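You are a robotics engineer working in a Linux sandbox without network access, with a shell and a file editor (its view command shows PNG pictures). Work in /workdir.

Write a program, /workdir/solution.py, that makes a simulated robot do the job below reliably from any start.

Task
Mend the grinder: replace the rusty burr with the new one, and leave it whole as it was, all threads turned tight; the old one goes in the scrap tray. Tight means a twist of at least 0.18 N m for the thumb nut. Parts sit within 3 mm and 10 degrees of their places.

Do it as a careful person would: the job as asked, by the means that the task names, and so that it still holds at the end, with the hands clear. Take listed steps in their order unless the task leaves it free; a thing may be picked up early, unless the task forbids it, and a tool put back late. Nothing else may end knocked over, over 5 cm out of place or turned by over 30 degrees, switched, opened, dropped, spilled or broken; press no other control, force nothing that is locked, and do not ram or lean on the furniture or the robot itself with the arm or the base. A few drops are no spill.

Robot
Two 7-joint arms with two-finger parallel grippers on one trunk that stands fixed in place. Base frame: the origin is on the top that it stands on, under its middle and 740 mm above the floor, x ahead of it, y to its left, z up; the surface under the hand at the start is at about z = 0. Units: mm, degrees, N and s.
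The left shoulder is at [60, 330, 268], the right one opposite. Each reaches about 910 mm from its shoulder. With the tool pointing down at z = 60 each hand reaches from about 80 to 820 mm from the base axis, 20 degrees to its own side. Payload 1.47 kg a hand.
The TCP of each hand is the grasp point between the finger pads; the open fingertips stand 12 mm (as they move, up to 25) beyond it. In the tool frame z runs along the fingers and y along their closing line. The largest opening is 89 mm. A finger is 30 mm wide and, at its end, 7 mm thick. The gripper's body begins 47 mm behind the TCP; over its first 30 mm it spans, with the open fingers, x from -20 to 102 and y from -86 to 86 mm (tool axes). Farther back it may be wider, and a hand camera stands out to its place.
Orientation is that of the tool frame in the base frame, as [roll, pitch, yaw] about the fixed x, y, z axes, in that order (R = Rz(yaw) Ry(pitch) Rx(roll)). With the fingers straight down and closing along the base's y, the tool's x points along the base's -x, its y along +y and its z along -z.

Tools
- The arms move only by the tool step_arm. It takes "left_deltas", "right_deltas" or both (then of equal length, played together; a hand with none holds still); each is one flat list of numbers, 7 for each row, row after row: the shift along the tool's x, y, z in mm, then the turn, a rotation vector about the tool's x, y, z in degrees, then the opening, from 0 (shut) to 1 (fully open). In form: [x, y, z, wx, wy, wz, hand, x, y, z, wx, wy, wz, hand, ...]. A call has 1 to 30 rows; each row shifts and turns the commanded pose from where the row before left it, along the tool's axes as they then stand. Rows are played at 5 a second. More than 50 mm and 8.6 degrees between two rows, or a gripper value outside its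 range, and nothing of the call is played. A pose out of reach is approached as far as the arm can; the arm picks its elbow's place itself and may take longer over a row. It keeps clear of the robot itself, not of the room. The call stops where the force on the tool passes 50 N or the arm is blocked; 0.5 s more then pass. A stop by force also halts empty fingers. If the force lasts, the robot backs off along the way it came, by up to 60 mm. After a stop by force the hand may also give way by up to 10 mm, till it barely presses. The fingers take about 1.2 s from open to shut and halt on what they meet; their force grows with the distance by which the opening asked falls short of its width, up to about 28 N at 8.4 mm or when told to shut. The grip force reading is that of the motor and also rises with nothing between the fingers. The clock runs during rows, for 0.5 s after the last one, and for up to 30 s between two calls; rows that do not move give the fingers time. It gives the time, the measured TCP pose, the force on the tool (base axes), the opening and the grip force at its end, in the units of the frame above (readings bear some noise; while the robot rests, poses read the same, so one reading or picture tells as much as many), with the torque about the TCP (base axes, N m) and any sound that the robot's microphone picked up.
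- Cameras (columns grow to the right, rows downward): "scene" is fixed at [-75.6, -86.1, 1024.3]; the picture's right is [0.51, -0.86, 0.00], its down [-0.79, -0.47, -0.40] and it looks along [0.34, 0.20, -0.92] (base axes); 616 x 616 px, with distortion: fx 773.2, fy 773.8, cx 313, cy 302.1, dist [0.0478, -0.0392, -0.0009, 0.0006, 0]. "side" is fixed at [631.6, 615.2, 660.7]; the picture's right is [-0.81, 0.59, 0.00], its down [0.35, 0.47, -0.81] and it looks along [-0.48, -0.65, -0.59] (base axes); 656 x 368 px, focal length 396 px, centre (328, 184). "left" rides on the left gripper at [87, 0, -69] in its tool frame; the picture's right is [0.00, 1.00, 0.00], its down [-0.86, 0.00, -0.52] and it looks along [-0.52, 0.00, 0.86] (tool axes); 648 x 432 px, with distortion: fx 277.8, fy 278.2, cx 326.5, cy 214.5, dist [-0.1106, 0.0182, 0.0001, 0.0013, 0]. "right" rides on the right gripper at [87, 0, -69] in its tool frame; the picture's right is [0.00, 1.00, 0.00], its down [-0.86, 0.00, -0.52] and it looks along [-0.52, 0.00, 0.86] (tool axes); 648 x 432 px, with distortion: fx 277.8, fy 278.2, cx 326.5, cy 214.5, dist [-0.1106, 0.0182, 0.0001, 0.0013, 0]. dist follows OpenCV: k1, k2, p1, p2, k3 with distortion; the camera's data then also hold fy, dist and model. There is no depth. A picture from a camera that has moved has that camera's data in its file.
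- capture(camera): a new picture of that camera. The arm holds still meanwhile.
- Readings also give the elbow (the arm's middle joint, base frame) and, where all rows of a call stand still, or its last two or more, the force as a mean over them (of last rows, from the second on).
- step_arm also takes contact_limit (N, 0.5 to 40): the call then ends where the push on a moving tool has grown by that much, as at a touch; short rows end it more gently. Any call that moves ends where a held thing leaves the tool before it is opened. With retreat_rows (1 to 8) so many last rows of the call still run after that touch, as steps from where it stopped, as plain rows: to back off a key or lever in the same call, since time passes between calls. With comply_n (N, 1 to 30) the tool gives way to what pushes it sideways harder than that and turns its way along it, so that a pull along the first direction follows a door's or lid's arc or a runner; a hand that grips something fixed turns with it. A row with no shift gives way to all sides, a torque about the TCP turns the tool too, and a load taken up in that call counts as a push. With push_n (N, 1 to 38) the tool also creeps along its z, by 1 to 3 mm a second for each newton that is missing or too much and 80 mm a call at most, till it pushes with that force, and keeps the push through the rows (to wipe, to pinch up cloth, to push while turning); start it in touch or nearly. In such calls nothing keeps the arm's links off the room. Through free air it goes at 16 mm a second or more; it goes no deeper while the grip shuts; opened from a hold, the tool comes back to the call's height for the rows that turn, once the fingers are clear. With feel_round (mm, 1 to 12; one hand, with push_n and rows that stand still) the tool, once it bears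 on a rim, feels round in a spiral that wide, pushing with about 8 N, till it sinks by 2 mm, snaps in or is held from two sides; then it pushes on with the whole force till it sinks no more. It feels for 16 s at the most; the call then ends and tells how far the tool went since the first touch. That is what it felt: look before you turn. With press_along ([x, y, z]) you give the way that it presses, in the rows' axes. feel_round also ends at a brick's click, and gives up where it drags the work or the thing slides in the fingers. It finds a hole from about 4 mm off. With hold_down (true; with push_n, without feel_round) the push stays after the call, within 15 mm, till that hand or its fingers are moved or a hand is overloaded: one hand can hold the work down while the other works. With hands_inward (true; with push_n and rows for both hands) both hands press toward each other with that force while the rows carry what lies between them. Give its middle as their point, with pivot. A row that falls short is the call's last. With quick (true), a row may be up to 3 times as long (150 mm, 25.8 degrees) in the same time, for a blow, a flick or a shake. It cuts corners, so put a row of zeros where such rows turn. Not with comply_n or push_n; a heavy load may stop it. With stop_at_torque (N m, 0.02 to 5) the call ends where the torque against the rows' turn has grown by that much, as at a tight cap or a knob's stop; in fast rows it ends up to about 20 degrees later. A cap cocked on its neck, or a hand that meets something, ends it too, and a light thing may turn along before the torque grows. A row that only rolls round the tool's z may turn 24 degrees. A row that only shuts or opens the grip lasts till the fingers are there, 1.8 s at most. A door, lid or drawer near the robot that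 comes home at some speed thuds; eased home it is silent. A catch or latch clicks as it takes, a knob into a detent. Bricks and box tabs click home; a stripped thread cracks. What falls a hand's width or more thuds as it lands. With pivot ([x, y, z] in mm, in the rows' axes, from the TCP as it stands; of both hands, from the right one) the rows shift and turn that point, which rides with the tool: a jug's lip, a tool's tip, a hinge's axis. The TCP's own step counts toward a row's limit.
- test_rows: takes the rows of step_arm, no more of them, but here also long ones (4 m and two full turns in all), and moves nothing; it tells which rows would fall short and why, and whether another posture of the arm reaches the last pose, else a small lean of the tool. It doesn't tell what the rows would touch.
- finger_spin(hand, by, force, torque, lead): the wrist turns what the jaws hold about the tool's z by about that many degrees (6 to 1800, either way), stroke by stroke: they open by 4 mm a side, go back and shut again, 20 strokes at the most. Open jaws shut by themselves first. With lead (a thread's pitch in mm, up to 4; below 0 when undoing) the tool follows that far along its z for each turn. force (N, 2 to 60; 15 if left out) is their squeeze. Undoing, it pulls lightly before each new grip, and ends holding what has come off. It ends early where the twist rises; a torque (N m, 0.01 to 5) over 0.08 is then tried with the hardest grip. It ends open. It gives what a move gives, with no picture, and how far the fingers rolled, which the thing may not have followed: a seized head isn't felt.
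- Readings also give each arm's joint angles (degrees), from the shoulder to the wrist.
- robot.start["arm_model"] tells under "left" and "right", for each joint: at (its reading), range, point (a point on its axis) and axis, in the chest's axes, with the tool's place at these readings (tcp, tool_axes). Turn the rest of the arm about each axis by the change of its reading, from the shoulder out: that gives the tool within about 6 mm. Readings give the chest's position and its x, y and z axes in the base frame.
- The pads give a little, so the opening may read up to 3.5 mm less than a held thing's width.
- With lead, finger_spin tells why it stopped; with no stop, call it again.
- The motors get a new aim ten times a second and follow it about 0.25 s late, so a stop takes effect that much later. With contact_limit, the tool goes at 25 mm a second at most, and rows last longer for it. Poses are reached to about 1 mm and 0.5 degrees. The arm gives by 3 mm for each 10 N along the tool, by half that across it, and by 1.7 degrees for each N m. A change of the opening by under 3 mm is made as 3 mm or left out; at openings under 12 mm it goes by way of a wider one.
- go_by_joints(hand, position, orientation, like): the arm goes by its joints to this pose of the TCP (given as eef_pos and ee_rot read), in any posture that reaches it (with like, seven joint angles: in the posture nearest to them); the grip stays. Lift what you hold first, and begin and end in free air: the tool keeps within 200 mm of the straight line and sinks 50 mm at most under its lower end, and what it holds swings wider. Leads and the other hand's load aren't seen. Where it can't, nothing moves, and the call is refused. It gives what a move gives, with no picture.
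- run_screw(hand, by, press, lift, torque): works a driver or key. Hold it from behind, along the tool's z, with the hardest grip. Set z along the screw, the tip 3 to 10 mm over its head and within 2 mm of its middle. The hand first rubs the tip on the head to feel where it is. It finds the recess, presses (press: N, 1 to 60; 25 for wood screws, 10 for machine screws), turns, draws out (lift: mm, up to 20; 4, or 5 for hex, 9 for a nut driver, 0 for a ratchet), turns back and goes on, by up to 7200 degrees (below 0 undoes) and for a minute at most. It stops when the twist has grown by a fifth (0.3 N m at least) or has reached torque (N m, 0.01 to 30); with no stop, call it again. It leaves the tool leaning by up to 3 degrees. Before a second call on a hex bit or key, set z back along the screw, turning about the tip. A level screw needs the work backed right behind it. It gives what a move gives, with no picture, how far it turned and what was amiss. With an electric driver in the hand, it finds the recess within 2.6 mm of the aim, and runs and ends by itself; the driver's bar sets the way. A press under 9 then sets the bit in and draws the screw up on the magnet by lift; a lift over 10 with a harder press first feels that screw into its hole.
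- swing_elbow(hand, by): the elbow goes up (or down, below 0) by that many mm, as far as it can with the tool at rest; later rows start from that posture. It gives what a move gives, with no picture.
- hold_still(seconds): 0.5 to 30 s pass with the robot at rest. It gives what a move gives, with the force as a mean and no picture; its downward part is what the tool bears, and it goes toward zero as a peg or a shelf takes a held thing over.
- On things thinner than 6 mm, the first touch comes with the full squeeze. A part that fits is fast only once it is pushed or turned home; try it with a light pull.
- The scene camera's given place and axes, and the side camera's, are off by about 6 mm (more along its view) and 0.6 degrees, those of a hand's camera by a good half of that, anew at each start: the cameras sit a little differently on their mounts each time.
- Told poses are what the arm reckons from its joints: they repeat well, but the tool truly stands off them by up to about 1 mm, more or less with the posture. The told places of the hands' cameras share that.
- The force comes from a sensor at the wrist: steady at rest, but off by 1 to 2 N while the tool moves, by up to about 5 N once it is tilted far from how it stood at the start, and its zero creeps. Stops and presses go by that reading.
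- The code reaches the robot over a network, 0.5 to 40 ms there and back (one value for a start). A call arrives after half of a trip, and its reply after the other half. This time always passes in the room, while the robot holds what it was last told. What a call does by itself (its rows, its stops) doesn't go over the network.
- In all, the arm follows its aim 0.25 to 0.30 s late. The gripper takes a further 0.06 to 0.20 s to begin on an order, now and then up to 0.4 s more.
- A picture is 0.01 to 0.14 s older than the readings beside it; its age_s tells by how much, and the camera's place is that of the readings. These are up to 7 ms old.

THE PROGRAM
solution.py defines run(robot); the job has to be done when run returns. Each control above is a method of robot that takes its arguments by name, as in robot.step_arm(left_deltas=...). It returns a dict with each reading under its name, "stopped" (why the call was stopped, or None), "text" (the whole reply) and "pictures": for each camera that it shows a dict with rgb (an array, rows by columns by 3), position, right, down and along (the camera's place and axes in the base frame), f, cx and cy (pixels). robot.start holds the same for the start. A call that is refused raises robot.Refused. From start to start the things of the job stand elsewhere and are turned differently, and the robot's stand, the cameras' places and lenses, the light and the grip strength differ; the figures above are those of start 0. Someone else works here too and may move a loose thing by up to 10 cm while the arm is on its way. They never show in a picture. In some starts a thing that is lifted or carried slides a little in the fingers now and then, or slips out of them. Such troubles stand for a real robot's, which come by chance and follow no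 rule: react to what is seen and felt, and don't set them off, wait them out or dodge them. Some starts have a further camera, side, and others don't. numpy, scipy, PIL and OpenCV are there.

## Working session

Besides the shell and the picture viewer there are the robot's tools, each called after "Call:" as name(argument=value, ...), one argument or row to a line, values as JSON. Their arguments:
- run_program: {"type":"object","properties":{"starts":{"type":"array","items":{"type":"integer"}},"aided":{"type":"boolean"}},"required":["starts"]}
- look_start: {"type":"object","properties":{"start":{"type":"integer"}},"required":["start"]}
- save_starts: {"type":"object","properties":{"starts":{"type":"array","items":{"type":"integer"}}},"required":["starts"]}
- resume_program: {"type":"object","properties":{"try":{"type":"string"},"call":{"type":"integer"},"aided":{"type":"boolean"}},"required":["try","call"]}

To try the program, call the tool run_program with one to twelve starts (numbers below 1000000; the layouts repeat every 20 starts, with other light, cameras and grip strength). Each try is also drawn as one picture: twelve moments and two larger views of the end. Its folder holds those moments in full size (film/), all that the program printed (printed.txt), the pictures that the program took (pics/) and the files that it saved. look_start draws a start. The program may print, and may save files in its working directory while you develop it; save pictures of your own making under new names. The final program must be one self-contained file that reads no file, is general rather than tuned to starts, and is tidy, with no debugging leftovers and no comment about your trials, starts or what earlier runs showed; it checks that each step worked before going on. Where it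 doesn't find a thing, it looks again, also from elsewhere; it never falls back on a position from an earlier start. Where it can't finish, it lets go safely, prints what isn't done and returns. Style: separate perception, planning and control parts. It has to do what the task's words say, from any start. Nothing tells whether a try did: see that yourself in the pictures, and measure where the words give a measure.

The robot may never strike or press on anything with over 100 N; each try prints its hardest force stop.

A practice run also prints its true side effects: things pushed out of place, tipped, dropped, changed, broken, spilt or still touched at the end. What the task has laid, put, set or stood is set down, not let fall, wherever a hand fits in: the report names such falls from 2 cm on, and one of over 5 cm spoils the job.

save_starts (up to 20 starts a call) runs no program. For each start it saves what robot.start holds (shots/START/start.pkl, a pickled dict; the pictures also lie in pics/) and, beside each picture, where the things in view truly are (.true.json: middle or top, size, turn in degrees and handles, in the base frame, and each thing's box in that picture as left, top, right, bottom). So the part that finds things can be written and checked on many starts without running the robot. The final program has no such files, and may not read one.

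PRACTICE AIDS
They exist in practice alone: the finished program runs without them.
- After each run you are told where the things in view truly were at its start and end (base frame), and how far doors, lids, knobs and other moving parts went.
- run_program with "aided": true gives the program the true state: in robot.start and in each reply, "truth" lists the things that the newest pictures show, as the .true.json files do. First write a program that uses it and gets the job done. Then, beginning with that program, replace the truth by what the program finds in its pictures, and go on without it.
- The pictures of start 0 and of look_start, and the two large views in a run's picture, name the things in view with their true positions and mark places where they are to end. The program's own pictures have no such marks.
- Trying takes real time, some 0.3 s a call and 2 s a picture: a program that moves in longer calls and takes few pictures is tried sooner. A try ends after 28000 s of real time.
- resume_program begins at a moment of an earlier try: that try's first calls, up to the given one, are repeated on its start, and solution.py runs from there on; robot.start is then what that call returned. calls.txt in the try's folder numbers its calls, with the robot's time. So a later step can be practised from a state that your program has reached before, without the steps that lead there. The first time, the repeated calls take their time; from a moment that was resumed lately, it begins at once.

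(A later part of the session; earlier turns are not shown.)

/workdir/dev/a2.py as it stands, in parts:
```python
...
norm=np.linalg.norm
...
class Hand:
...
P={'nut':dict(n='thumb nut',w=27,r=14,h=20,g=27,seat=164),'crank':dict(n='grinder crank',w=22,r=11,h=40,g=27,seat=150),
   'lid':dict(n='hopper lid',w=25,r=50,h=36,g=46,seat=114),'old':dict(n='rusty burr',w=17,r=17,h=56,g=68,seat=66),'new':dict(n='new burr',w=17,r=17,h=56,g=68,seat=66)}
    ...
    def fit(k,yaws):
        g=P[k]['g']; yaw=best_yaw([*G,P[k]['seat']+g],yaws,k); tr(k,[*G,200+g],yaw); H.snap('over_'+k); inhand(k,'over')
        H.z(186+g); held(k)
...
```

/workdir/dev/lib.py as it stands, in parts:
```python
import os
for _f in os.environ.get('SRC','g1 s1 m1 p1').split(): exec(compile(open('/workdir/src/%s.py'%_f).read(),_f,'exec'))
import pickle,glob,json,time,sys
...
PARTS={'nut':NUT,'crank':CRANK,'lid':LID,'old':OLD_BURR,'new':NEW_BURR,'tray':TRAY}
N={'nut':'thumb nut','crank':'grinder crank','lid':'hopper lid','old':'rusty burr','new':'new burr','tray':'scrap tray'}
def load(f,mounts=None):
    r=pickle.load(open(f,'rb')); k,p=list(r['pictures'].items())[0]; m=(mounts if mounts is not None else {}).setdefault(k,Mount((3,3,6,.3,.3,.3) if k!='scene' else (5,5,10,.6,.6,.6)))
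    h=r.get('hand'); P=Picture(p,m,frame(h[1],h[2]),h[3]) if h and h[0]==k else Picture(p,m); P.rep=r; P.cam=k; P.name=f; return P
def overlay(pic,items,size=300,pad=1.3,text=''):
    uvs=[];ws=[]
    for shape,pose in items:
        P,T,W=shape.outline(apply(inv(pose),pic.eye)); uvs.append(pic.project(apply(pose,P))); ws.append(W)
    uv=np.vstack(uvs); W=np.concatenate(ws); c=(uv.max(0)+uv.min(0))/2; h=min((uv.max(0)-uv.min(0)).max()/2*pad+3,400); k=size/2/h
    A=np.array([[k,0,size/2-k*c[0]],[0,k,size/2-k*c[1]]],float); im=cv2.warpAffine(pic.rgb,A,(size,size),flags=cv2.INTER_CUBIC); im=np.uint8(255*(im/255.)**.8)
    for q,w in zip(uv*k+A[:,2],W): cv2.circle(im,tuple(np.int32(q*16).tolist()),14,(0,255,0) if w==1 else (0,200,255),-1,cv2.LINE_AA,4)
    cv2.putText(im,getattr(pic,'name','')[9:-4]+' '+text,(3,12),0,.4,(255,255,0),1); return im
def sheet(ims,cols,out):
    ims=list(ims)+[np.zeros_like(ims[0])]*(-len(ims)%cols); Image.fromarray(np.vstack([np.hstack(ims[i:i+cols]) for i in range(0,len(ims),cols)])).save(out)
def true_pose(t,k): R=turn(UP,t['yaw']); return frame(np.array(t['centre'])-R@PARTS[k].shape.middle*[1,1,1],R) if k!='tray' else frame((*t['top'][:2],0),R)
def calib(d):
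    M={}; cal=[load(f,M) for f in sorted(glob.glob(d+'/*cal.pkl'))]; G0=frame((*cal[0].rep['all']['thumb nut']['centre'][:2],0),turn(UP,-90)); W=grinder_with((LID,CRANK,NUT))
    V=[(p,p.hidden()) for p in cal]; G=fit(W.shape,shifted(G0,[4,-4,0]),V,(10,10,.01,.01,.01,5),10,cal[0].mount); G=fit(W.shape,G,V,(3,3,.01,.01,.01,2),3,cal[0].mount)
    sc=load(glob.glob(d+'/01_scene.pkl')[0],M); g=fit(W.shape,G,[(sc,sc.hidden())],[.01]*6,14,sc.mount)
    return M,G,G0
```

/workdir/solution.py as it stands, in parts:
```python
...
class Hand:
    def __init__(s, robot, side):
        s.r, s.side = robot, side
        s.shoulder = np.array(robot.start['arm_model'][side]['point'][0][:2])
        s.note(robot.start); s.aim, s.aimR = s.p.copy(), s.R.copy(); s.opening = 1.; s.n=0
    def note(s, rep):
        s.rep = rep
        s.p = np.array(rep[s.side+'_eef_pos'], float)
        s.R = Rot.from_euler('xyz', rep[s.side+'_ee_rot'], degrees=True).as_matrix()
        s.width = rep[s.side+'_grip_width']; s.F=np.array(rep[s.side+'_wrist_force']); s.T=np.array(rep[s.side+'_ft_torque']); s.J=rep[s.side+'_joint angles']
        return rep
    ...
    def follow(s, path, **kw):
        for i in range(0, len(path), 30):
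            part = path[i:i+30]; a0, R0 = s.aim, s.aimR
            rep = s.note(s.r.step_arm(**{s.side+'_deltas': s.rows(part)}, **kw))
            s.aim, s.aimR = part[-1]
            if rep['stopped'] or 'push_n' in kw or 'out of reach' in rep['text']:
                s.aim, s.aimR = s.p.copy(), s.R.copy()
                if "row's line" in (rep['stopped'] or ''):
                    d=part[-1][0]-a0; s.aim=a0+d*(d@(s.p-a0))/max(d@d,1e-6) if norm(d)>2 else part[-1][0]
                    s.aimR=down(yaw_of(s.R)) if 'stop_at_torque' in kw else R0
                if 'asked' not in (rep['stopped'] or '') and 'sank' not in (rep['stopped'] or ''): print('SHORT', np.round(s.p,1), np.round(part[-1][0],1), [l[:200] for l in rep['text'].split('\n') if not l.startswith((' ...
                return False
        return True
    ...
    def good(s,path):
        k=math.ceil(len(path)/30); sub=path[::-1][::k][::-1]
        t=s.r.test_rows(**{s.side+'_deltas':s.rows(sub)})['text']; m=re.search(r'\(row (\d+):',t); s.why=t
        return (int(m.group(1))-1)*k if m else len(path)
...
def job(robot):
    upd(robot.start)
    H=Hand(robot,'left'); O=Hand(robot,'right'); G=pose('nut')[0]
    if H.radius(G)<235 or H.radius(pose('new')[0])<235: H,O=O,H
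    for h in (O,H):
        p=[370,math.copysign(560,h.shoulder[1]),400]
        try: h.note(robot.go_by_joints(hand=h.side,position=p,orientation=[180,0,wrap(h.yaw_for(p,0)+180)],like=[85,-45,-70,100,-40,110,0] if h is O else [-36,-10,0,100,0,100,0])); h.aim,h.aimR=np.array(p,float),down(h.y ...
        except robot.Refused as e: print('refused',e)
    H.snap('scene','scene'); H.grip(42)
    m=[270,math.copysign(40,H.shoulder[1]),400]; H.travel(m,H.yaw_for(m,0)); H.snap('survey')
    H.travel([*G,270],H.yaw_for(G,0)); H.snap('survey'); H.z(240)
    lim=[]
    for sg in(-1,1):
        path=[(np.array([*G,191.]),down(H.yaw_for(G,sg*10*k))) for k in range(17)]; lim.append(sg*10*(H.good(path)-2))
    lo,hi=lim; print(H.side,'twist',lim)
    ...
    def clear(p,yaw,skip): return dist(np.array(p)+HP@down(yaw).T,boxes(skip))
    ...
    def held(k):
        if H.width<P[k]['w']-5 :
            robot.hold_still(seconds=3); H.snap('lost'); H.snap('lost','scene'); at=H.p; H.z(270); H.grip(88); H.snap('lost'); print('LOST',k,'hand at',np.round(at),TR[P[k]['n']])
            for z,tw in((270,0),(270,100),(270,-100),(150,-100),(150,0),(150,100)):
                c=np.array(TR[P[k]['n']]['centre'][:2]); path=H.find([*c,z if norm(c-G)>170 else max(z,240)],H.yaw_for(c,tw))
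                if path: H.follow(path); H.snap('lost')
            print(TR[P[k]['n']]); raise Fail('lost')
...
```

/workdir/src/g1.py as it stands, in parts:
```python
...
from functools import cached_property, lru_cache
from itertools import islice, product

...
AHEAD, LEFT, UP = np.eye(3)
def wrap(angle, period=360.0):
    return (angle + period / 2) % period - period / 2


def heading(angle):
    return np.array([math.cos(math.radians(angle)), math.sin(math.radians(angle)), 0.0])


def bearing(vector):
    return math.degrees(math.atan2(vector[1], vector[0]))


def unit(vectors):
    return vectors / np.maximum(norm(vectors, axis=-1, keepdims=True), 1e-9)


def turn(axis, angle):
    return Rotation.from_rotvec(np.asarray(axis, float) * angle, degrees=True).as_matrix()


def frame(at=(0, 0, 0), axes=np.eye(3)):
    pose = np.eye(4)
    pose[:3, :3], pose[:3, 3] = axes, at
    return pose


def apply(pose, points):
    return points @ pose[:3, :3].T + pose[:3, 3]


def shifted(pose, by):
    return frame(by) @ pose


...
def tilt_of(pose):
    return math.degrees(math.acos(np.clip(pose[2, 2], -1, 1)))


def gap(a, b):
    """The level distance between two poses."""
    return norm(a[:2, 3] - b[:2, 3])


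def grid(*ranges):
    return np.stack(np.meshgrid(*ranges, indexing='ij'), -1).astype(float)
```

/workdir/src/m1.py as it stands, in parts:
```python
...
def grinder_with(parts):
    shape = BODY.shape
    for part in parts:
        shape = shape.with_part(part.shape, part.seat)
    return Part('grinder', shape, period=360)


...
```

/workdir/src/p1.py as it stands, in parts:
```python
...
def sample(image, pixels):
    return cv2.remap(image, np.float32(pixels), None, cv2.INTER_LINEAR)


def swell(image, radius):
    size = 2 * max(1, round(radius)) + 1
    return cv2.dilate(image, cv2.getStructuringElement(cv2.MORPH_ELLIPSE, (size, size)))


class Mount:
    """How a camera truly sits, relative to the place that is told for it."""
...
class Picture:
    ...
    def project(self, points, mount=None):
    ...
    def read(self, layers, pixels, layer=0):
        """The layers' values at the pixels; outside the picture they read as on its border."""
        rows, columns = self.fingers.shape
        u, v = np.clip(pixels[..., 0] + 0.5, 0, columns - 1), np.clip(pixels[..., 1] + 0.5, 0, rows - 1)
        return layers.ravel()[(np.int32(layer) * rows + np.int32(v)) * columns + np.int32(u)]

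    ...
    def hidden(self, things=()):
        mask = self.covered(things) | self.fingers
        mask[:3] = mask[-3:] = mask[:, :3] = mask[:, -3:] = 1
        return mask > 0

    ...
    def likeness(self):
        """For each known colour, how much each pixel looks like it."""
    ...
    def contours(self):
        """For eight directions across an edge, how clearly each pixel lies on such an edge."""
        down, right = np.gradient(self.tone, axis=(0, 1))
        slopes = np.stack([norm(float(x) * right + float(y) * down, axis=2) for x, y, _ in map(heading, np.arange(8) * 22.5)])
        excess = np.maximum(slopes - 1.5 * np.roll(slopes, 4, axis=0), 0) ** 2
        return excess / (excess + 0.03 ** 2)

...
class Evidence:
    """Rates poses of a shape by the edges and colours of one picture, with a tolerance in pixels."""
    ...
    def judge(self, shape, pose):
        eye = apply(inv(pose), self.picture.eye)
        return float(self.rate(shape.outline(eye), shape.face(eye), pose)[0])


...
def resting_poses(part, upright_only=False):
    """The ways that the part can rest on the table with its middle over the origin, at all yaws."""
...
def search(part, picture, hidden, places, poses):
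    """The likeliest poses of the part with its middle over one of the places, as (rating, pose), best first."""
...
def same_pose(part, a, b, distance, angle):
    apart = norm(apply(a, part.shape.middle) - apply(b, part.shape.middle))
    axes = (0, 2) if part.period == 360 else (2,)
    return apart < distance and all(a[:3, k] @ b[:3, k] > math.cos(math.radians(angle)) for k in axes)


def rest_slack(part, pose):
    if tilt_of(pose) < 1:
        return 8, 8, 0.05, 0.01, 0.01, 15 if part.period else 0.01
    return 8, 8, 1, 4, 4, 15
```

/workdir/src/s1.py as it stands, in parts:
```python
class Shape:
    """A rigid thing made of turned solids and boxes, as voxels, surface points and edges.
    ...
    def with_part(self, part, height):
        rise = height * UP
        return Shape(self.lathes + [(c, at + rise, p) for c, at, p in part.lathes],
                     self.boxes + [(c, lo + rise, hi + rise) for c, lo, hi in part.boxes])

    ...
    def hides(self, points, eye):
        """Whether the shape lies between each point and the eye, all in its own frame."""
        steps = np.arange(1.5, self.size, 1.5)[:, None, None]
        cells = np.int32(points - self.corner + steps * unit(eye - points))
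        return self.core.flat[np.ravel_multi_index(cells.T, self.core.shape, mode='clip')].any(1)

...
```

View /workdir/tmp/a.png

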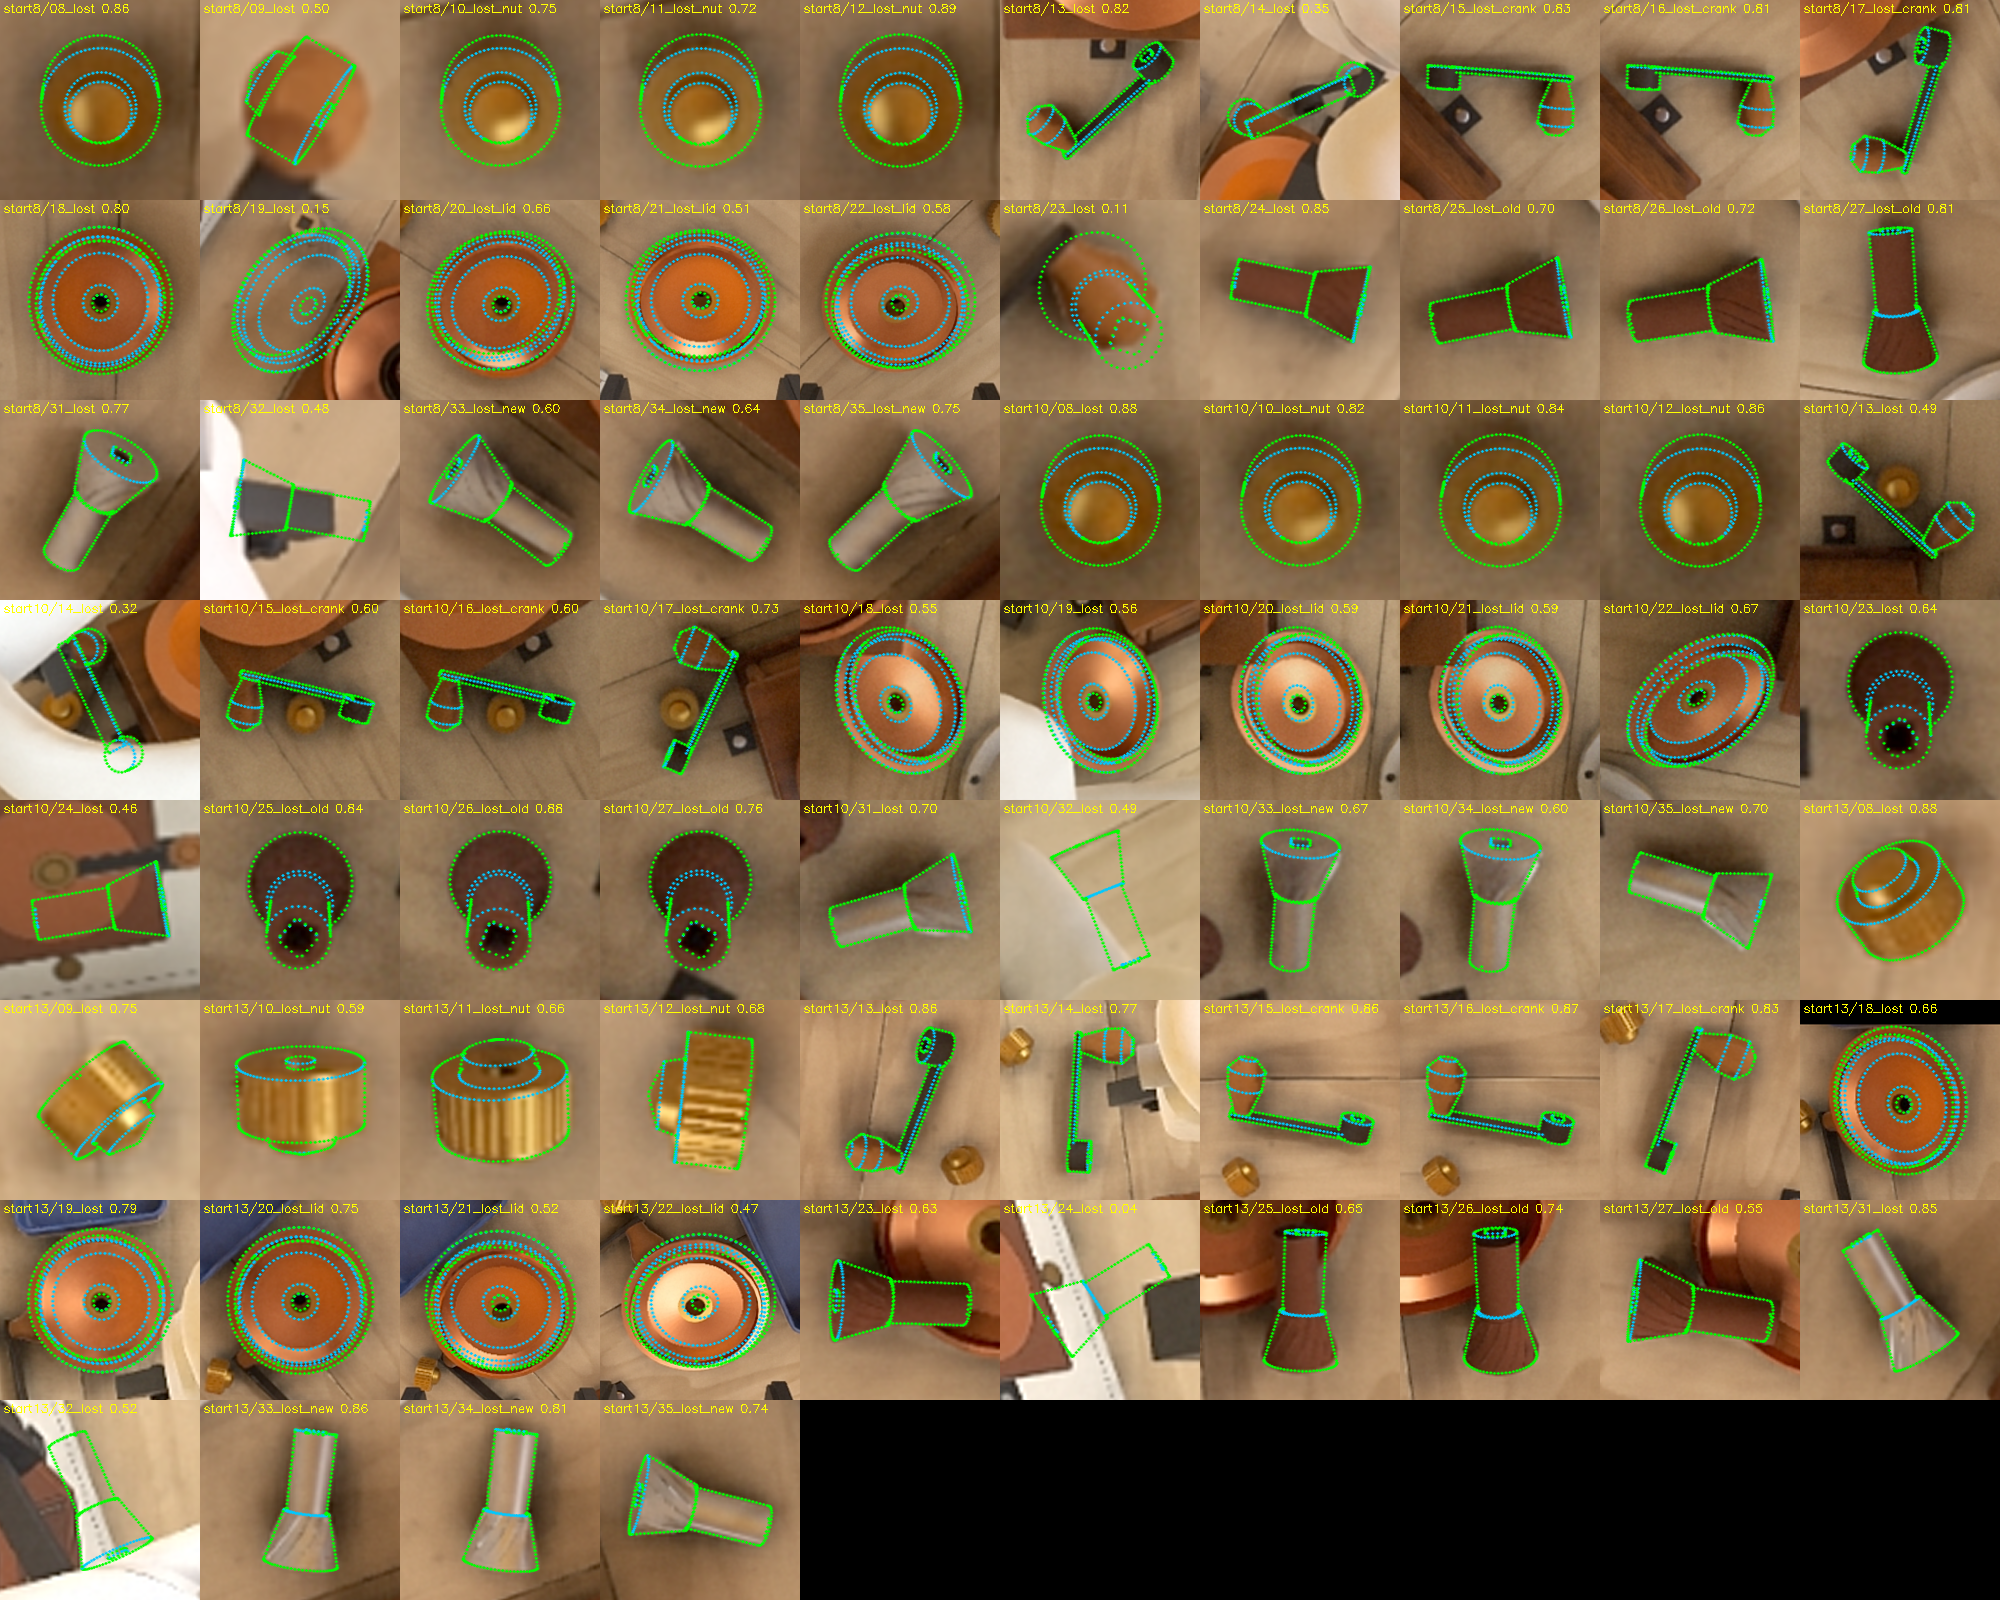

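```bash
cd /workdir; sed -i 's/excess + 0.03 \*\* 2/excess + 0.04 ** 2/' src/p1.py; cat > dev/t6.py <<'E'
exec(open('/workdir/dev/lib.py').read())
ims=[]; W=grinder_with((LID,CRANK,NUT))
for s in range(20):
    st=pickle.load(open(f'shots/{s}/start.pkl','rb')); p=Picture(st['pictures']['scene'],Mount(None)); T={}
    for f in glob.glob(f'shots/{s}/pics/*.true.json'):
        for t in json.load(open(f))['things']: T.setdefault(t['name'],{}).update(t)
    things=[]; out=[]
    for part,c,step in((W,T['thumb nut']['centre'],8),(TRAY,T['scrap tray']['top'],8),(NEW_BURR,T['new burr']['centre'],3)):
        places=grid(np.arange(40,520,step),np.arange(-420,460,step),[0]).reshape(-1,3); t0=time.time()
        R=search(part,p,p.hidden(things),places,resting_poses(part,True)); e=[norm(P[:2,3]-c[:2]) for _,P in R]
        out.append(' '.join('%.2f/%.0f'%(r,x)+('/%.0f'%bearing(P[:,0]) if part is W else '') for (r,P),x in list(zip(R,e))[:3])+' %.1fs'%(time.time()-t0)); things.append((part,R[0][1]))
        ims.append(overlay(p,[(part.shape,R[0][1])],160,text='%d %.2f'%(s,R[0][0])))
    print(s,' | '.join(out),flush=True)
sheet(ims,12,'tmp/a.png')
E
time python dev/t6.py
```

```text
0 0.66/10/-89 0.40/10/-178 0.39/10/91 1.2s | 0.72/14 0.40/32 0.34/24 0.3s | 0.66/10 0.27/432 0.26/443 1.3s
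1 0.68/15/-90 0.38/16/90 0.30/15/-59 1.1s | 0.64/15 0.45/16 0.34/26 0.2s | 0.69/14 0.38/288 0.38/485 1.3s
2 0.63/7/-89 0.38/7/1 0.34/6/-178 0.9s | 0.72/9 0.32/32 0.29/22 0.2s | 0.62/6 0.37/378 0.22/423 1.3s
3 0.64/11/-90 0.42/12/-179 0.35/11/-121 1.2s | 0.67/12 0.33/25 0.24/20 0.3s | 0.49/12 0.37/305 0.34/374 1.1s
4 0.67/22/-90 0.41/21/91 0.36/22/173 1.0s | 0.71/34 0.51/12 0.46/36 0.2s | 0.45/24 0.31/360 0.31/307 1.2s
5 0.61/9/-90 0.36/9/90 0.29/9/-1 1.2s | 0.74/8 0.37/10 0.28/22 0.3s | 0.34/9 0.31/143 0.30/242 1.4s
6 0.76/9/-90 0.42/9/180 0.40/9/90 1.2s | 0.64/16 0.37/14 0.35/14 0.2s | 0.57/11 0.44/325 0.23/147 1.3s
7 0.77/9/-90 0.45/10/90 0.41/10/-0 0.9s | 0.56/7 0.46/16 0.30/24 0.3s | 0.64/9 0.44/396 0.41/374 1.3s
8 0.78/21/-91 0.42/19/93 0.35/19/2 0.9s | 0.63/18 0.37/32 0.36/34 0.2s | 0.49/208 0.46/268 0.42/352 1.4s
9 0.63/19/-89 0.38/18/89 0.38/19/-180 0.9s | 0.70/23 0.34/8 0.34/36 0.3s | 0.50/202 0.37/496 0.32/354 1.3s
10 0.70/8/-90 0.55/8/90 0.44/8/0 1.1s | 0.71/10 0.43/20 0.35/24 0.3s | 0.54/9 0.33/271 0.32/464 1.4s
11 0.54/9/-89 0.43/8/90 0.34/8/-176 1.1s | 0.75/10 0.34/26 0.26/33 0.2s | 0.59/6 0.33/429 0.29/286 1.4s
12 0.67/3/-90 0.44/3/90 0.30/23/-111 0.9s | 0.67/5 0.39/29 0.35/19 0.2s | 0.69/3 0.33/451 0.28/449 1.4s
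13 0.80/7/-90 0.45/7/90 0.41/7/0 1.0s | 0.69/5 0.39/11 0.30/26 0.2s | 0.51/8 0.45/319 0.43/307 1.4s
14 0.65/18/-90 0.44/18/89 0.37/18/-178 1.0s | 0.69/19 0.34/28 0.34/0 0.3s | 0.73/19 0.40/427 0.37/417 1.4s
15 0.76/11/-90 0.47/11/90 0.35/11/166 1.1s | 0.62/14 0.37/19 0.33/23 0.3s | 0.77/9 0.38/331 0.33/322 1.4s
16 0.69/13/-90 0.47/12/90 0.33/12/-176 1.3s | 0.76/14 0.34/23 0.32/23 0.3s | 0.57/13 0.38/453 0.34/455 1.4s
17 0.71/9/-89 0.53/10/91 0.38/9/1 1.1s | 0.58/13 0.39/34 0.39/27 0.3s | 0.72/12 0.54/211 0.47/335 1.4s
18 0.72/7/-90 0.42/7/90 0.33/7/-0 1.2s | 0.64/10 0.39/9 0.31/26 0.2s | 0.70/8 0.43/550 0.36/335 1.4s
19 0.71/3/-90 0.42/3/90 0.40/3/0 0.9s | 0.54/6 0.33/14 0.31/16 0.2s | 0.60/4 0.49/377 0.48/404 1.3s
real	0m55.597s
user	1m12.643s
sys	0m1.302s
```

View /workdir/tmp/a.png

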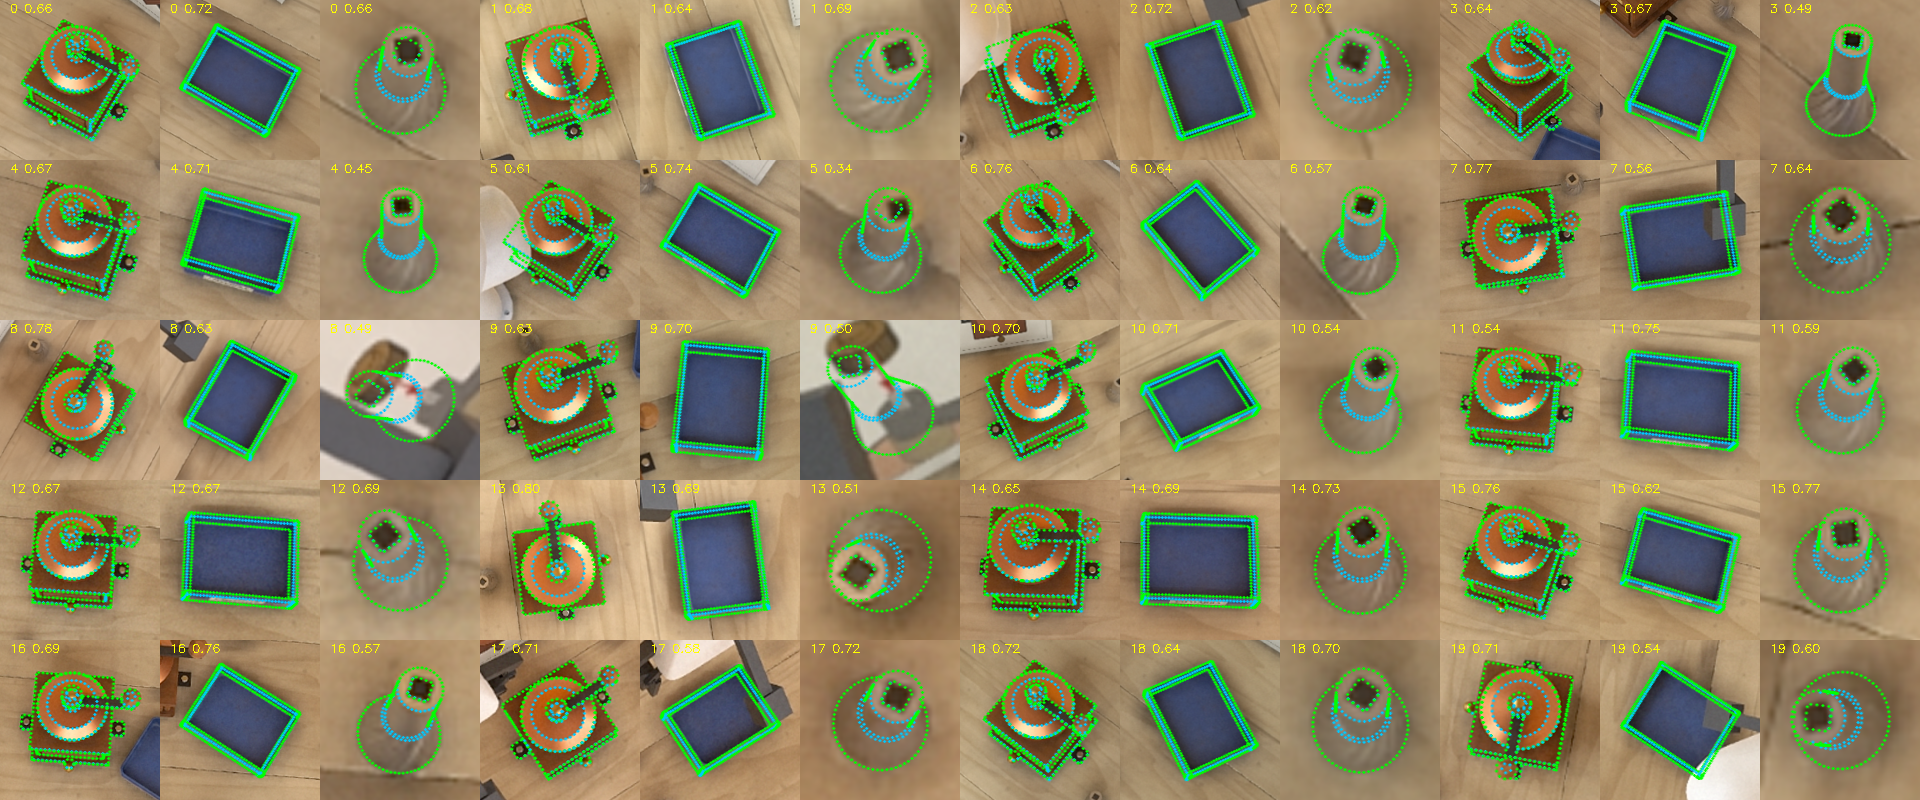

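```bash
cd /workdir; cat > dev/t7.py <<'E'
exec(open('/workdir/dev/lib.py').read())
for d in ['runs/017_start1','runs/021_start4','runs/021_start5','runs/021_start7']:
    M,G,G0=calib(d); print(d)
    for f in sorted(glob.glob(d+'/*.pkl')):
        tag=f.split('/')[-1][3:-4]
        if tag.split('_')[0] not in('see','fitted','done'): continue
        p=load(f,M); h=p.hidden(); E=Evidence(p,h,1); out=[]
        for k in('old','new','lid','crank','nut'):
            P=PARTS[k]; q=fit(P.shape,shifted(G,[0,0,P.seat]),[(p,h)],(.5,.5,4,.5,.5,3 if P.period else .01),3); out.append('%s %.2f %+.1f'%(k,E.judge(P.shape,q),q[2,3]-P.seat))
        print('  %-13s'%tag,' | '.join(out))
    for f in sorted(glob.glob(d+'/*_hover*.pkl')+glob.glob(d+'/*_set*.pkl')):
        k=f[:-4].split('_')[-1]; P=PARTS[k]; p=load(f,M); T=true_pose(p.rep['all'][N[k]],k); c=apply(T,P.shape.middle)*[1,1,0]
        R=search(P,p,p.hidden(),grid(np.arange(-21,22,3),np.arange(-21,22,3),[0]).reshape(-1,3)+c,resting_poses(P,True)); r,q=R[0]
        print('   ',f.split('/')[-1][3:-4],'%.2f'%r,(q-T)[:2,3].round(1),round(wrap(bearing(q[:,0])-bearing(T[:,0]),P.period),1) if P.period else '',end=';')
    print()
E
time python dev/t7.py
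```

```text
runs/017_start1
  see_crank     old 0.06 +0.8 | new 0.04 +0.8 | lid 0.46 +0.8 | crank 0.70 -2.4 | nut 0.08 -4.4
  see_lid       old 0.03 +3.4 | new 0.03 +3.4 | lid 0.68 +0.8 | crank 0.04 -3.1 | nut 0.13 +3.6
  see_old       old 0.41 +0.7 | new 0.20 +0.7 | lid 0.28 -4.3 | crank 0.04 +0.7 | nut 0.09 -0.8
  fitted_new    old 0.29 +0.2 | new 0.22 +0.2 | lid 0.25 -2.9 | crank 0.05 +0.2 | nut 0.10 -4.3
  fitted_lid    old 0.03 -3.5 | new 0.02 -3.5 | lid 0.46 +0.0 | crank 0.03 -0.6 | nut 0.08 +1.2
  fitted_crank  old 0.04 +1.5 | new 0.03 +1.5 | lid 0.45 +0.0 | crank 0.66 -7.2 | nut 0.06 -0.8
  done          old 0.04 -3.8 | new 0.02 -3.8 | lid 0.32 +0.4 | crank 0.27 -2.1 | nut 0.62 -0.2
    set_nut 0.84 [0.2 1.3] ;    set_crank 0.88 [-0.6  0.7] -0.8;    set_lid 0.64 [-0.4 -0.8] ;    set_old 0.82 [ 1.7 -0.6] 0.7;    hover_new 0.59 [-2.2 -1. ] -8.5;    hover_lid 0.64 [-0.6 -0.9] ;    hover_crank 0.89 [0.  0.5] -0.8;    hover_nut 0.82 [-0.   1.1] ;
runs/021_start4
  see_crank     old 0.05 -1.7 | new 0.03 -1.7 | lid 0.45 +1.6 | crank 0.67 -0.2 | nut 0.08 -3.4
  see_lid       old 0.04 +3.3 | new 0.03 +3.3 | lid 0.57 +0.6 | crank 0.04 -0.3 | nut 0.03 +1.2
  see_old       old 0.45 -0.2 | new 0.15 -0.2 | lid 0.24 -5.0 | crank 0.02 +2.0 | nut 0.03 +0.8
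  fitted_new    old 0.28 +2.9 | new 0.21 +2.9 | lid 0.25 -3.4 | crank 0.06 -0.8 | nut 0.10 -3.4
  fitted_lid    old 0.02 -2.9 | new 0.02 -2.9 | lid 0.52 +0.2 | crank 0.04 -0.3 | nut 0.03 +2.8
  fitted_crank  old 0.03 -4.5 | new 0.03 -4.5 | lid 0.45 +0.1 | crank 0.48 -2.1 | nut 0.06 +0.3
  done          old 0.03 -0.7 | new 0.02 -0.7 | lid 0.39 -0.1 | crank 0.12 -4.5 | nut 0.83 +3.6
    set_nut 0.78 [ 0.8 -0.7] ;    set_crank 0.86 [ 0.6 -0.4] 0.4;    set_lid 0.62 [0.6 0.2] ;    set_old 0.85 [-1.5  1.3] 13.2;    hover_new 0.08 [19.7 21.1] 16.6;    hover_new 0.43 [ 0.3 -0.9] 6.4;    hover_lid 0.65 [0.6 0.4] ;    hover_crank 0.87 [ 0.9 -0.3] 0.4;    hover_nut 0.78 [0.3 0.2] ;
runs/021_start5
  see_crank     old 0.10 +0.9 | new 0.06 +0.9 | lid 0.50 -0.1 | crank 0.65 -5.8 | nut 0.09 -3.5
  see_lid       old 0.03 +0.0 | new 0.03 +0.0 | lid 0.68 -0.1 | crank 0.03 -1.5 | nut 0.14 +3.4
  see_old       old 0.52 +1.4 | new 0.21 +1.4 | lid 0.28 -3.2 | crank 0.02 +2.4 | nut 0.09 -2.7
  fitted_new    old 0.55 +1.8 | new 0.37 +1.8 | lid 0.27 -2.7 | crank 0.02 -1.2 | nut 0.08 -3.0
  fitted_lid    old 0.03 -2.4 | new 0.03 -2.4 | lid 0.58 -0.1 | crank 0.04 -1.9 | nut 0.09 +1.3
  fitted_crank  old 0.07 +1.2 | new 0.05 +1.2 | lid 0.49 -0.9 | crank 0.47 -1.5 | nut 0.07 -0.4
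  done          old 0.05 +0.8 | new 0.04 +0.8 | lid 0.42 +0.4 | crank 0.37 -0.9 | nut 0.73 -0.2
    set_nut 0.86 [-0.9  0.8] ;    set_crank 0.89 [-1.1  1.8] 0.3;    set_lid 0.55 [-0.9  0.6] ;    set_old 0.88 [-1.7 -0.2] 12.0;    hover_new 0.52 [0.2 0.9] 40.5;    hover_lid 0.69 [-0.5  1. ] ;    hover_crank 0.87 [-1.5  1.8] 0.2;    hover_nut 0.74 [-1.1 -0.3] ;
runs/021_start7
  see_crank     old 0.07 +2.6 | new 0.05 +2.6 | lid 0.46 +1.0 | crank 0.66 -5.9 | nut 0.07 -2.4
  see_lid       old 0.03 -1.7 | new 0.03 -1.7 | lid 0.59 +0.2 | crank 0.03 -2.7 | nut 0.03 +3.1
  see_old       old 0.48 +0.7 | new 0.17 +0.7 | lid 0.25 -4.6 | crank 0.03 +1.0 | nut 0.05 -0.2
  fitted_new    old 0.51 +0.0 | new 0.45 +0.0 | lid 0.26 -4.4 | crank 0.07 -0.4 | nut 0.07 -4.8
  fitted_lid    old 0.03 -0.1 | new 0.02 -0.1 | lid 0.67 +0.3 | crank 0.04 +0.5 | nut 0.10 -0.2
  fitted_crank  old 0.03 -4.9 | new 0.02 -4.9 | lid 0.48 +0.5 | crank 0.61 -5.0 | nut 0.07 -2.5
  done          old 0.04 -2.6 | new 0.03 -2.6 | lid 0.27 +0.3 | crank 0.31 -4.0 | nut 0.42 +4.9
    set_nut 0.84 [ 0.8 -0.2] ;    set_crank 0.77 [ 1.  -0.4] -0.0;    set_lid 0.56 [ 1.1 -0.5] ;    set_old 0.87 [-1.3 -0.8] 0.5;    hover_new 0.72 [ 0.5 -1.2] -0.4;    hover_lid 0.67 [ 1.1 -0.4] ;    hover_crank 0.78 [ 1.1 -0.6] -0.0;    hover_nut 0.81 [0.9 0.2] ;
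real	0m16.389s
user	0m16.223s
sys	0m0.304s
```

```bash
cd /workdir; cat > src/m1.py <<'E'


# ---------------------------------------------------------------------------- the things

# Mean and spread of log red/green, log green/blue and log green, relative to the table's wood.
COLOURS = np.array([
    [(0.02, 0.01, -0.25), (0.055, 0.06, 0.38)],
    [(0.26, 0.80, -0.50), (0.09, 0.24, 0.50)],
    [(0.42, 0.36, -0.40), (0.12, 0.22, 0.45)],
    [(-0.03, -0.15, -1.25), (0.09, 0.11, 0.35)],
    [(0.40, 0.33, -1.00), (0.09, 0.18, 0.35)],
    [(0.35, 0.38, -0.90), (0.08, 0.15, 0.45)],
    [(0.41, 0.05, -1.40), (0.08, 0.10, 0.40)],
    [(-0.06, -0.12, -0.15), (0.07, 0.10, 0.35)],
    [(0.10, -0.10, -2.00), (0.25, 0.40, 0.55)],
    [(-0.30, -0.67, -0.95), (0.12, 0.14, 0.40)]], np.float32)
TABLE, BRASS, COPPER, IRON, WALNUT, BEECH, RUST, STEEL, HOLE, BLUE = range(len(COLOURS))
TABLE_COLOUR = (0.21, 0.32, 4.9)


@dataclass(eq=False)
class Part:
    name: str
    shape: Shape
    period: int = 0  # the turn after which it looks the same when upright; 0 if it is round
    rests: tuple = ()  # roll and pitch of the ways it can lie, besides standing upright
    seat: float = 0  # the height of its foot in the grinder
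    grip: float = 0  # the height of the TCP above its foot in the working grasp
    width: float = 0  # between the fingers in that grasp
    necks: tuple = ()  # middle and width of round places that can be grasped from any side
    topple: float = 0  # let go at up to this tilt, it settles upright


def round_hole(radius, height):
    return HOLE, (0, 0, height), [(0, -0.6), (radius, -0.6), (radius, 0.6), (0, 0.6)]


def square_hole(height):
    return HOLE, (-4, -4, height - 0.6), (4, 4, height + 0.6)


def burr(name, colour):
    profile = [(0, 0), (16.5, 0), (9.9, 22.4), (8.75, 22.4), (8.75, 56), (0, 56)]
    shape = Shape([(colour, (0, 0, 0), profile)], [square_hole(0), square_hole(56)])
    return Part(name, shape, 90, rests=((0, 98),), seat=66, grip=68, width=17.3, necks=(((0, 0, 44), 17.5),), topple=12)


OLD_BURR, NEW_BURR = burr('rusty burr', RUST), burr('new burr', STEEL)
NUT = Part('thumb nut', Shape(
    [(BRASS, (0, 0, 0), [(0, 0), (13.5, 0), (13.5, 13), (8.1, 13), (7, 17.3), (0, 20)]), round_hole(3, 0)]),
    rests=((0, 90), (0, 153)), seat=164, grip=27, width=27, necks=(((0, 0, 7), 27),), topple=24)
CRANK = Part('crank', Shape(
    [(IRON, (0, 0, 0), [(0, 0), (11, 0), (11, 14), (0, 14)]),
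     (BEECH, (79, 0, 0), [(0, 3), (5.5, 3), (11.5, 21), (12.3, 33), (5.5, 40), (0, 40)])],
    [(IRON, (5, -6.5, 0), (86.5, 6.5, 3)), square_hole(14)]), 360,
    rests=((85, 0), (-85, 0), (152, -14), (-152, -14)), seat=150, grip=27, width=22,
    necks=(((79, 0, 28), 24.6), ((0, 0, 7), 22)), topple=12)
LID = Part('lid', Shape(
    [(COPPER, (0, 0, 0), [(0, 16.5), (12.5, 16.5), (34, 12), (42, 6.5), (42, 0), (44.5, 0), (44.5, 6.3), (50.2, 6.3),
                          (50.2, 7.7), (35.4, 16.6), (12.2, 20.3), (12.2, 36), (0, 36)]),
     (BRASS, (0, 0, 0), [(0, 34), (12.2, 34), (12.2, 36), (0, 36)]), round_hole(5.8, 17), round_hole(5.8, 36)]),
    rests=((0, 143), (0, 180)), seat=114, grip=46, width=25, necks=(((0, 0, 29), 25),), topple=12)
TRAY = Part('scrap tray', Shape(boxes=[
    (BLUE, (-66, -51, 0), (66, 51, 4)), (BLUE, (-70, -55, 0), (-65, 55, 28)), (BLUE, (65, -55, 0), (70, 55, 28)),
    (BLUE, (-70, -55, 0), (70, -50, 28)), (BLUE, (-70, 50, 0), (70, 55, 28))]), 180)
BODY = Part('grinder', Shape(
    [(COPPER, (0, 0, 0), [(21, 84), (27, 84), (46, 104), (49.7, 120), (46.3, 120), (44, 104), (21, 89), (21, 84)]),
     (BRASS, (0, -68, 30), [(0, -7), (7, -3), (7, 3), (0, 7)]),
     (STEEL, (0, 0, 0), [(0, 84), (3.5, 84), (3.5, 174), (0, 174)])],
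    [(WALNUT, (-60.5, -60.5, 0), (60.5, 60.5, 6.5)), (WALNUT, (-52, -52, 6.5), (52, 52, 76)),
     (WALNUT, (-58.7, -58.7, 76), (58.7, 58.7, 83.6)),
     (IRON, (60, -11.5, 0), (82.7, 11.5, 3)), (IRON, (-82.7, -11.5, 0), (-60, 11.5, 3))]), 360)
COVER = (LID, CRANK, NUT)
SPINDLE_TIP = 174
TRAY_FLOOR = 4
PITCH = 1.0  # of the nut's thread
FINGERTIP = 24.5  # beyond the TCP
FULL_OPENING = 88.7
OPENING = 44  # for travelling and looking


@lru_cache(maxsize=None)
def grinder_with(parts):
    shape = BODY.shape
    for part in parts:
        shape = shape.with_part(part.shape, part.seat)
    return Part('grinder', shape, 360)


def finger_boxes(opening):
    """Opposite corners of boxes round both fingers and their links, in the tool frame."""
    half = opening / 2
    boxes = [((-10, half, 12), (10, half + 8, FINGERTIP)), ((-15, half, -8), (15, half + 12, 12)),
             ((-15, half, -25), (15, half + 20, -8)), ((-15, half, -47), (15, half + 32, -25))]
    return [np.multiply(box, (1, side, 1)) for box in boxes for side in (1, -1)]


@lru_cache(maxsize=None)
def hand_points(opening):
    """Points all over the fingers, the gripper's body, its camera and the wrist, in the tool frame."""
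    side = opening / 2 + 42
    near = finger_boxes(opening) + [((-20, -side, -77), (20, side, -47)), ((20, -25, -100), (102, 25, -47))]
    far = [((-45, -65, -150), (45, 65, -77)), ((-75, -75, -300), (75, 75, -170))]
    return np.vstack([grid(*[np.linspace(a, b, 2 + int(abs(b - a) / step)) for a, b in zip(*box)]).reshape(-1, 3)
                      for boxes, step in ((near, 16), (far, 45)) for box in boxes])
E
cat > src/p2.py <<'E'


def square_up(pose, picture, height):
    """Centres and turns an upright burr's pose on the dark square bore in its top."""
    spots = grid(*[np.arange(-7, 7.1, 0.25)] * 2, [height]).reshape(-1, 3)
    spots = spots[norm(spots[:, :2], axis=1) < 7.2]
    for _ in range(4):
        light = np.exp(sample(picture.tone, picture.project(apply(pose, spots))[None])[0].mean(1))
        low, high = np.percentile(light, (15, 80))
        dark = np.clip(2 * (high - light) / (high - low + 1e-6) - 0.5, 0, 1) + 1e-9
        plane = spots[:, 0] + 1j * spots[:, 1]
        centre = dark @ plane / dark.sum()
        yaw = np.angle(-dark @ (plane - centre) ** 4, deg=True) / 4
        pose = pose @ frame((centre.real, centre.imag, 0), turn(UP, yaw))
    return pose


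class World:
    """Where the things are believed to be, and where else something stands on the table."""

    CORNER, CELL, LAYER = np.array([-100, -700, 0]), 10, 20

    def __init__(self):
        self.poses = {}
        self.cells = self.CORNER + grid(np.arange(90), np.arange(145), np.arange(16)) * (self.CELL, self.CELL, self.LAYER)
        self.solid = np.ones(self.cells.shape[:3], bool)

    def things(self, but=None):
        return [(part, pose) for part, pose in self.poses.items() if part is not but]

    def seat(self, part):
        return shifted(self.poses[BODY], part.seat * UP)

    def on_spindle(self, pose):
        return gap(pose, self.poses[BODY]) < 8 and tilt_of(pose) < 15

    def over_grinder(self, part, pose):
        middle = apply(inv(self.poses[BODY]) @ pose, part.shape.middle)
        return middle[2] > 70 and norm(middle[:2]) < 100

    def in_tray(self, part, pose):
        if TRAY not in self.poses:
            return False
        points = apply(inv(self.poses[TRAY]) @ pose, part.shape.skin)
        return (abs(points[:, :2]) < (68, 53)).all() and points[:, 2].min() < TRAY_FLOOR + 6

    def grinder(self):
        """The grinder as one thing, with whatever covers its hopper."""
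        return grinder_with(tuple(p for p in COVER if p in self.poses and self.on_spindle(self.poses[p])))

    def place_grinder(self, pose):
        motion = pose @ inv(self.poses[BODY])
        riding = [part for part, at in self.poses.items() if self.on_spindle(at)]
        self.poses.update({part: motion @ self.poses[part] for part in riding})

    def carve(self, picture):
        """Marks as free the space through which the picture sees bare table from steeply above."""
        bare = cv2.medianBlur(np.uint8(picture.likeness[TABLE] > 0.5), 7) & ~picture.hidden()
        patches, _ = ndimage.label(bare)
        bare = (patches > 0) & (np.bincount(patches.ravel()) > 12000)[patches]
        rays = picture.eye - self.cells
        steep = norm(rays[..., :2], axis=-1) < rays[..., 2]
        self.solid &= ~(steep & picture.read(bare, picture.project(self.cells)))
        for part, pose in self.things():
            under = np.zeros(self.solid.shape[:2], np.uint8)
            under[self.index(apply(pose, part.shape.skin), self.CELL, under.shape)] = 1
            self.solid[swell(under, 2) > 0] = False

    @classmethod
    def index(cls, points, cell, size):
        return tuple(np.clip(np.int32((points[..., k] - cls.CORNER[k]) / cell + 0.5), 0, size[k] - 1) for k in (0, 1))

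    def clutter(self):
        """The heights of unknown things; specks do not count."""
        return ndimage.grey_opening(np.float32(self.LAYER * np.cumprod(self.solid, axis=2).sum(2)), 3)

    def heights(self, cell, but=None):
        heights = cv2.resize(self.clutter(), None, fx=self.CELL / cell, fy=self.CELL / cell, interpolation=cv2.INTER_NEAREST)
        for part, pose in self.things(but):
            points = apply(pose, part.shape.skin)
            np.maximum.at(heights, self.index(points, cell, heights.shape), np.float32(points[:, 2]))
        return heights

    def places(self, centre, radius, step):
        """Places on the table round the centre that are not deep inside the clutter."""
        offsets = grid(*[np.arange(-radius, radius + 1, step)] * 2, [0]).reshape(-1, 3)
        places = np.multiply(centre, (1, 1, 0)) + offsets[norm(offsets, axis=1) <= radius]
        deep = ndimage.minimum_filter(self.clutter(), 5) > 0
        return places[~deep[self.index(places, self.CELL, deep.shape)]]

    def sightings(self, part, picture, centre, radius, upright_only=False):
        """Rated poses of the part on the table round the centre, best first."""
        places = self.places(centre, radius, 2.5 + part.shape.size / 60)
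        return search(part, picture, picture.hidden(self.things(part)), places, resting_poses(part, upright_only))

    def sighting_on_spindle(self, part, picture):
        """The best rated pose of the part anywhere along the spindle."""
        hidden, best = picture.hidden(), (0, self.seat(part))
        evidence = Evidence(picture, hidden, 1)
        for rise, yaw in product(np.arange(0, SPINDLE_TIP + 2 - part.seat, 6), range(0, part.period or 1, 90)):
            pose = self.seat(part) @ frame(rise * UP, turn(UP, yaw))
            pose = fit(part.shape, pose, [(picture, hidden)], (1, 1, 2, 2, 2, 8 if part.period else 0.01))
            best = max(best, (evidence.judge(part.shape, pose) - rise / 2000, pose), key=lambda s: s[0])
        return best

    def reconcile(self, part, pictures, guesses):
        """The rating and pose that suit all the pictures best, starting from each of the guesses."""
        above = any(self.over_grinder(part, pose) for pose in guesses)
        views = [(picture, picture.hidden(() if above else self.things(part))) for picture in pictures]
        evidence = [Evidence(*view, 1) for view in views]
        poses = [fit(part.shape, pose, views, slack) for pose in guesses
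                 for slack in (rest_slack(part, pose), (6, 6, 6, 10, 10, 15))]
        ratings = [np.mean([e.judge(part.shape, pose) for e in evidence]) - 0.02 * (k % 2) for k, pose in enumerate(poses)]
        return max(zip(ratings, poses), key=lambda s: s[0])

    def confirm(self, part, picture):
        """The part's exact pose if the picture shows it close to where it is believed to be, else None."""
        believed = self.poses[part]
        hidden = picture.hidden(() if self.over_grinder(part, believed) else self.things(part))
        pose = fit(part.shape, believed, [(picture, hidden)], rest_slack(part, believed), start=8)
        if part.period == 90 and tilt_of(pose) < 10:
            pose = square_up(pose, picture, 2 * part.shape.middle[2])
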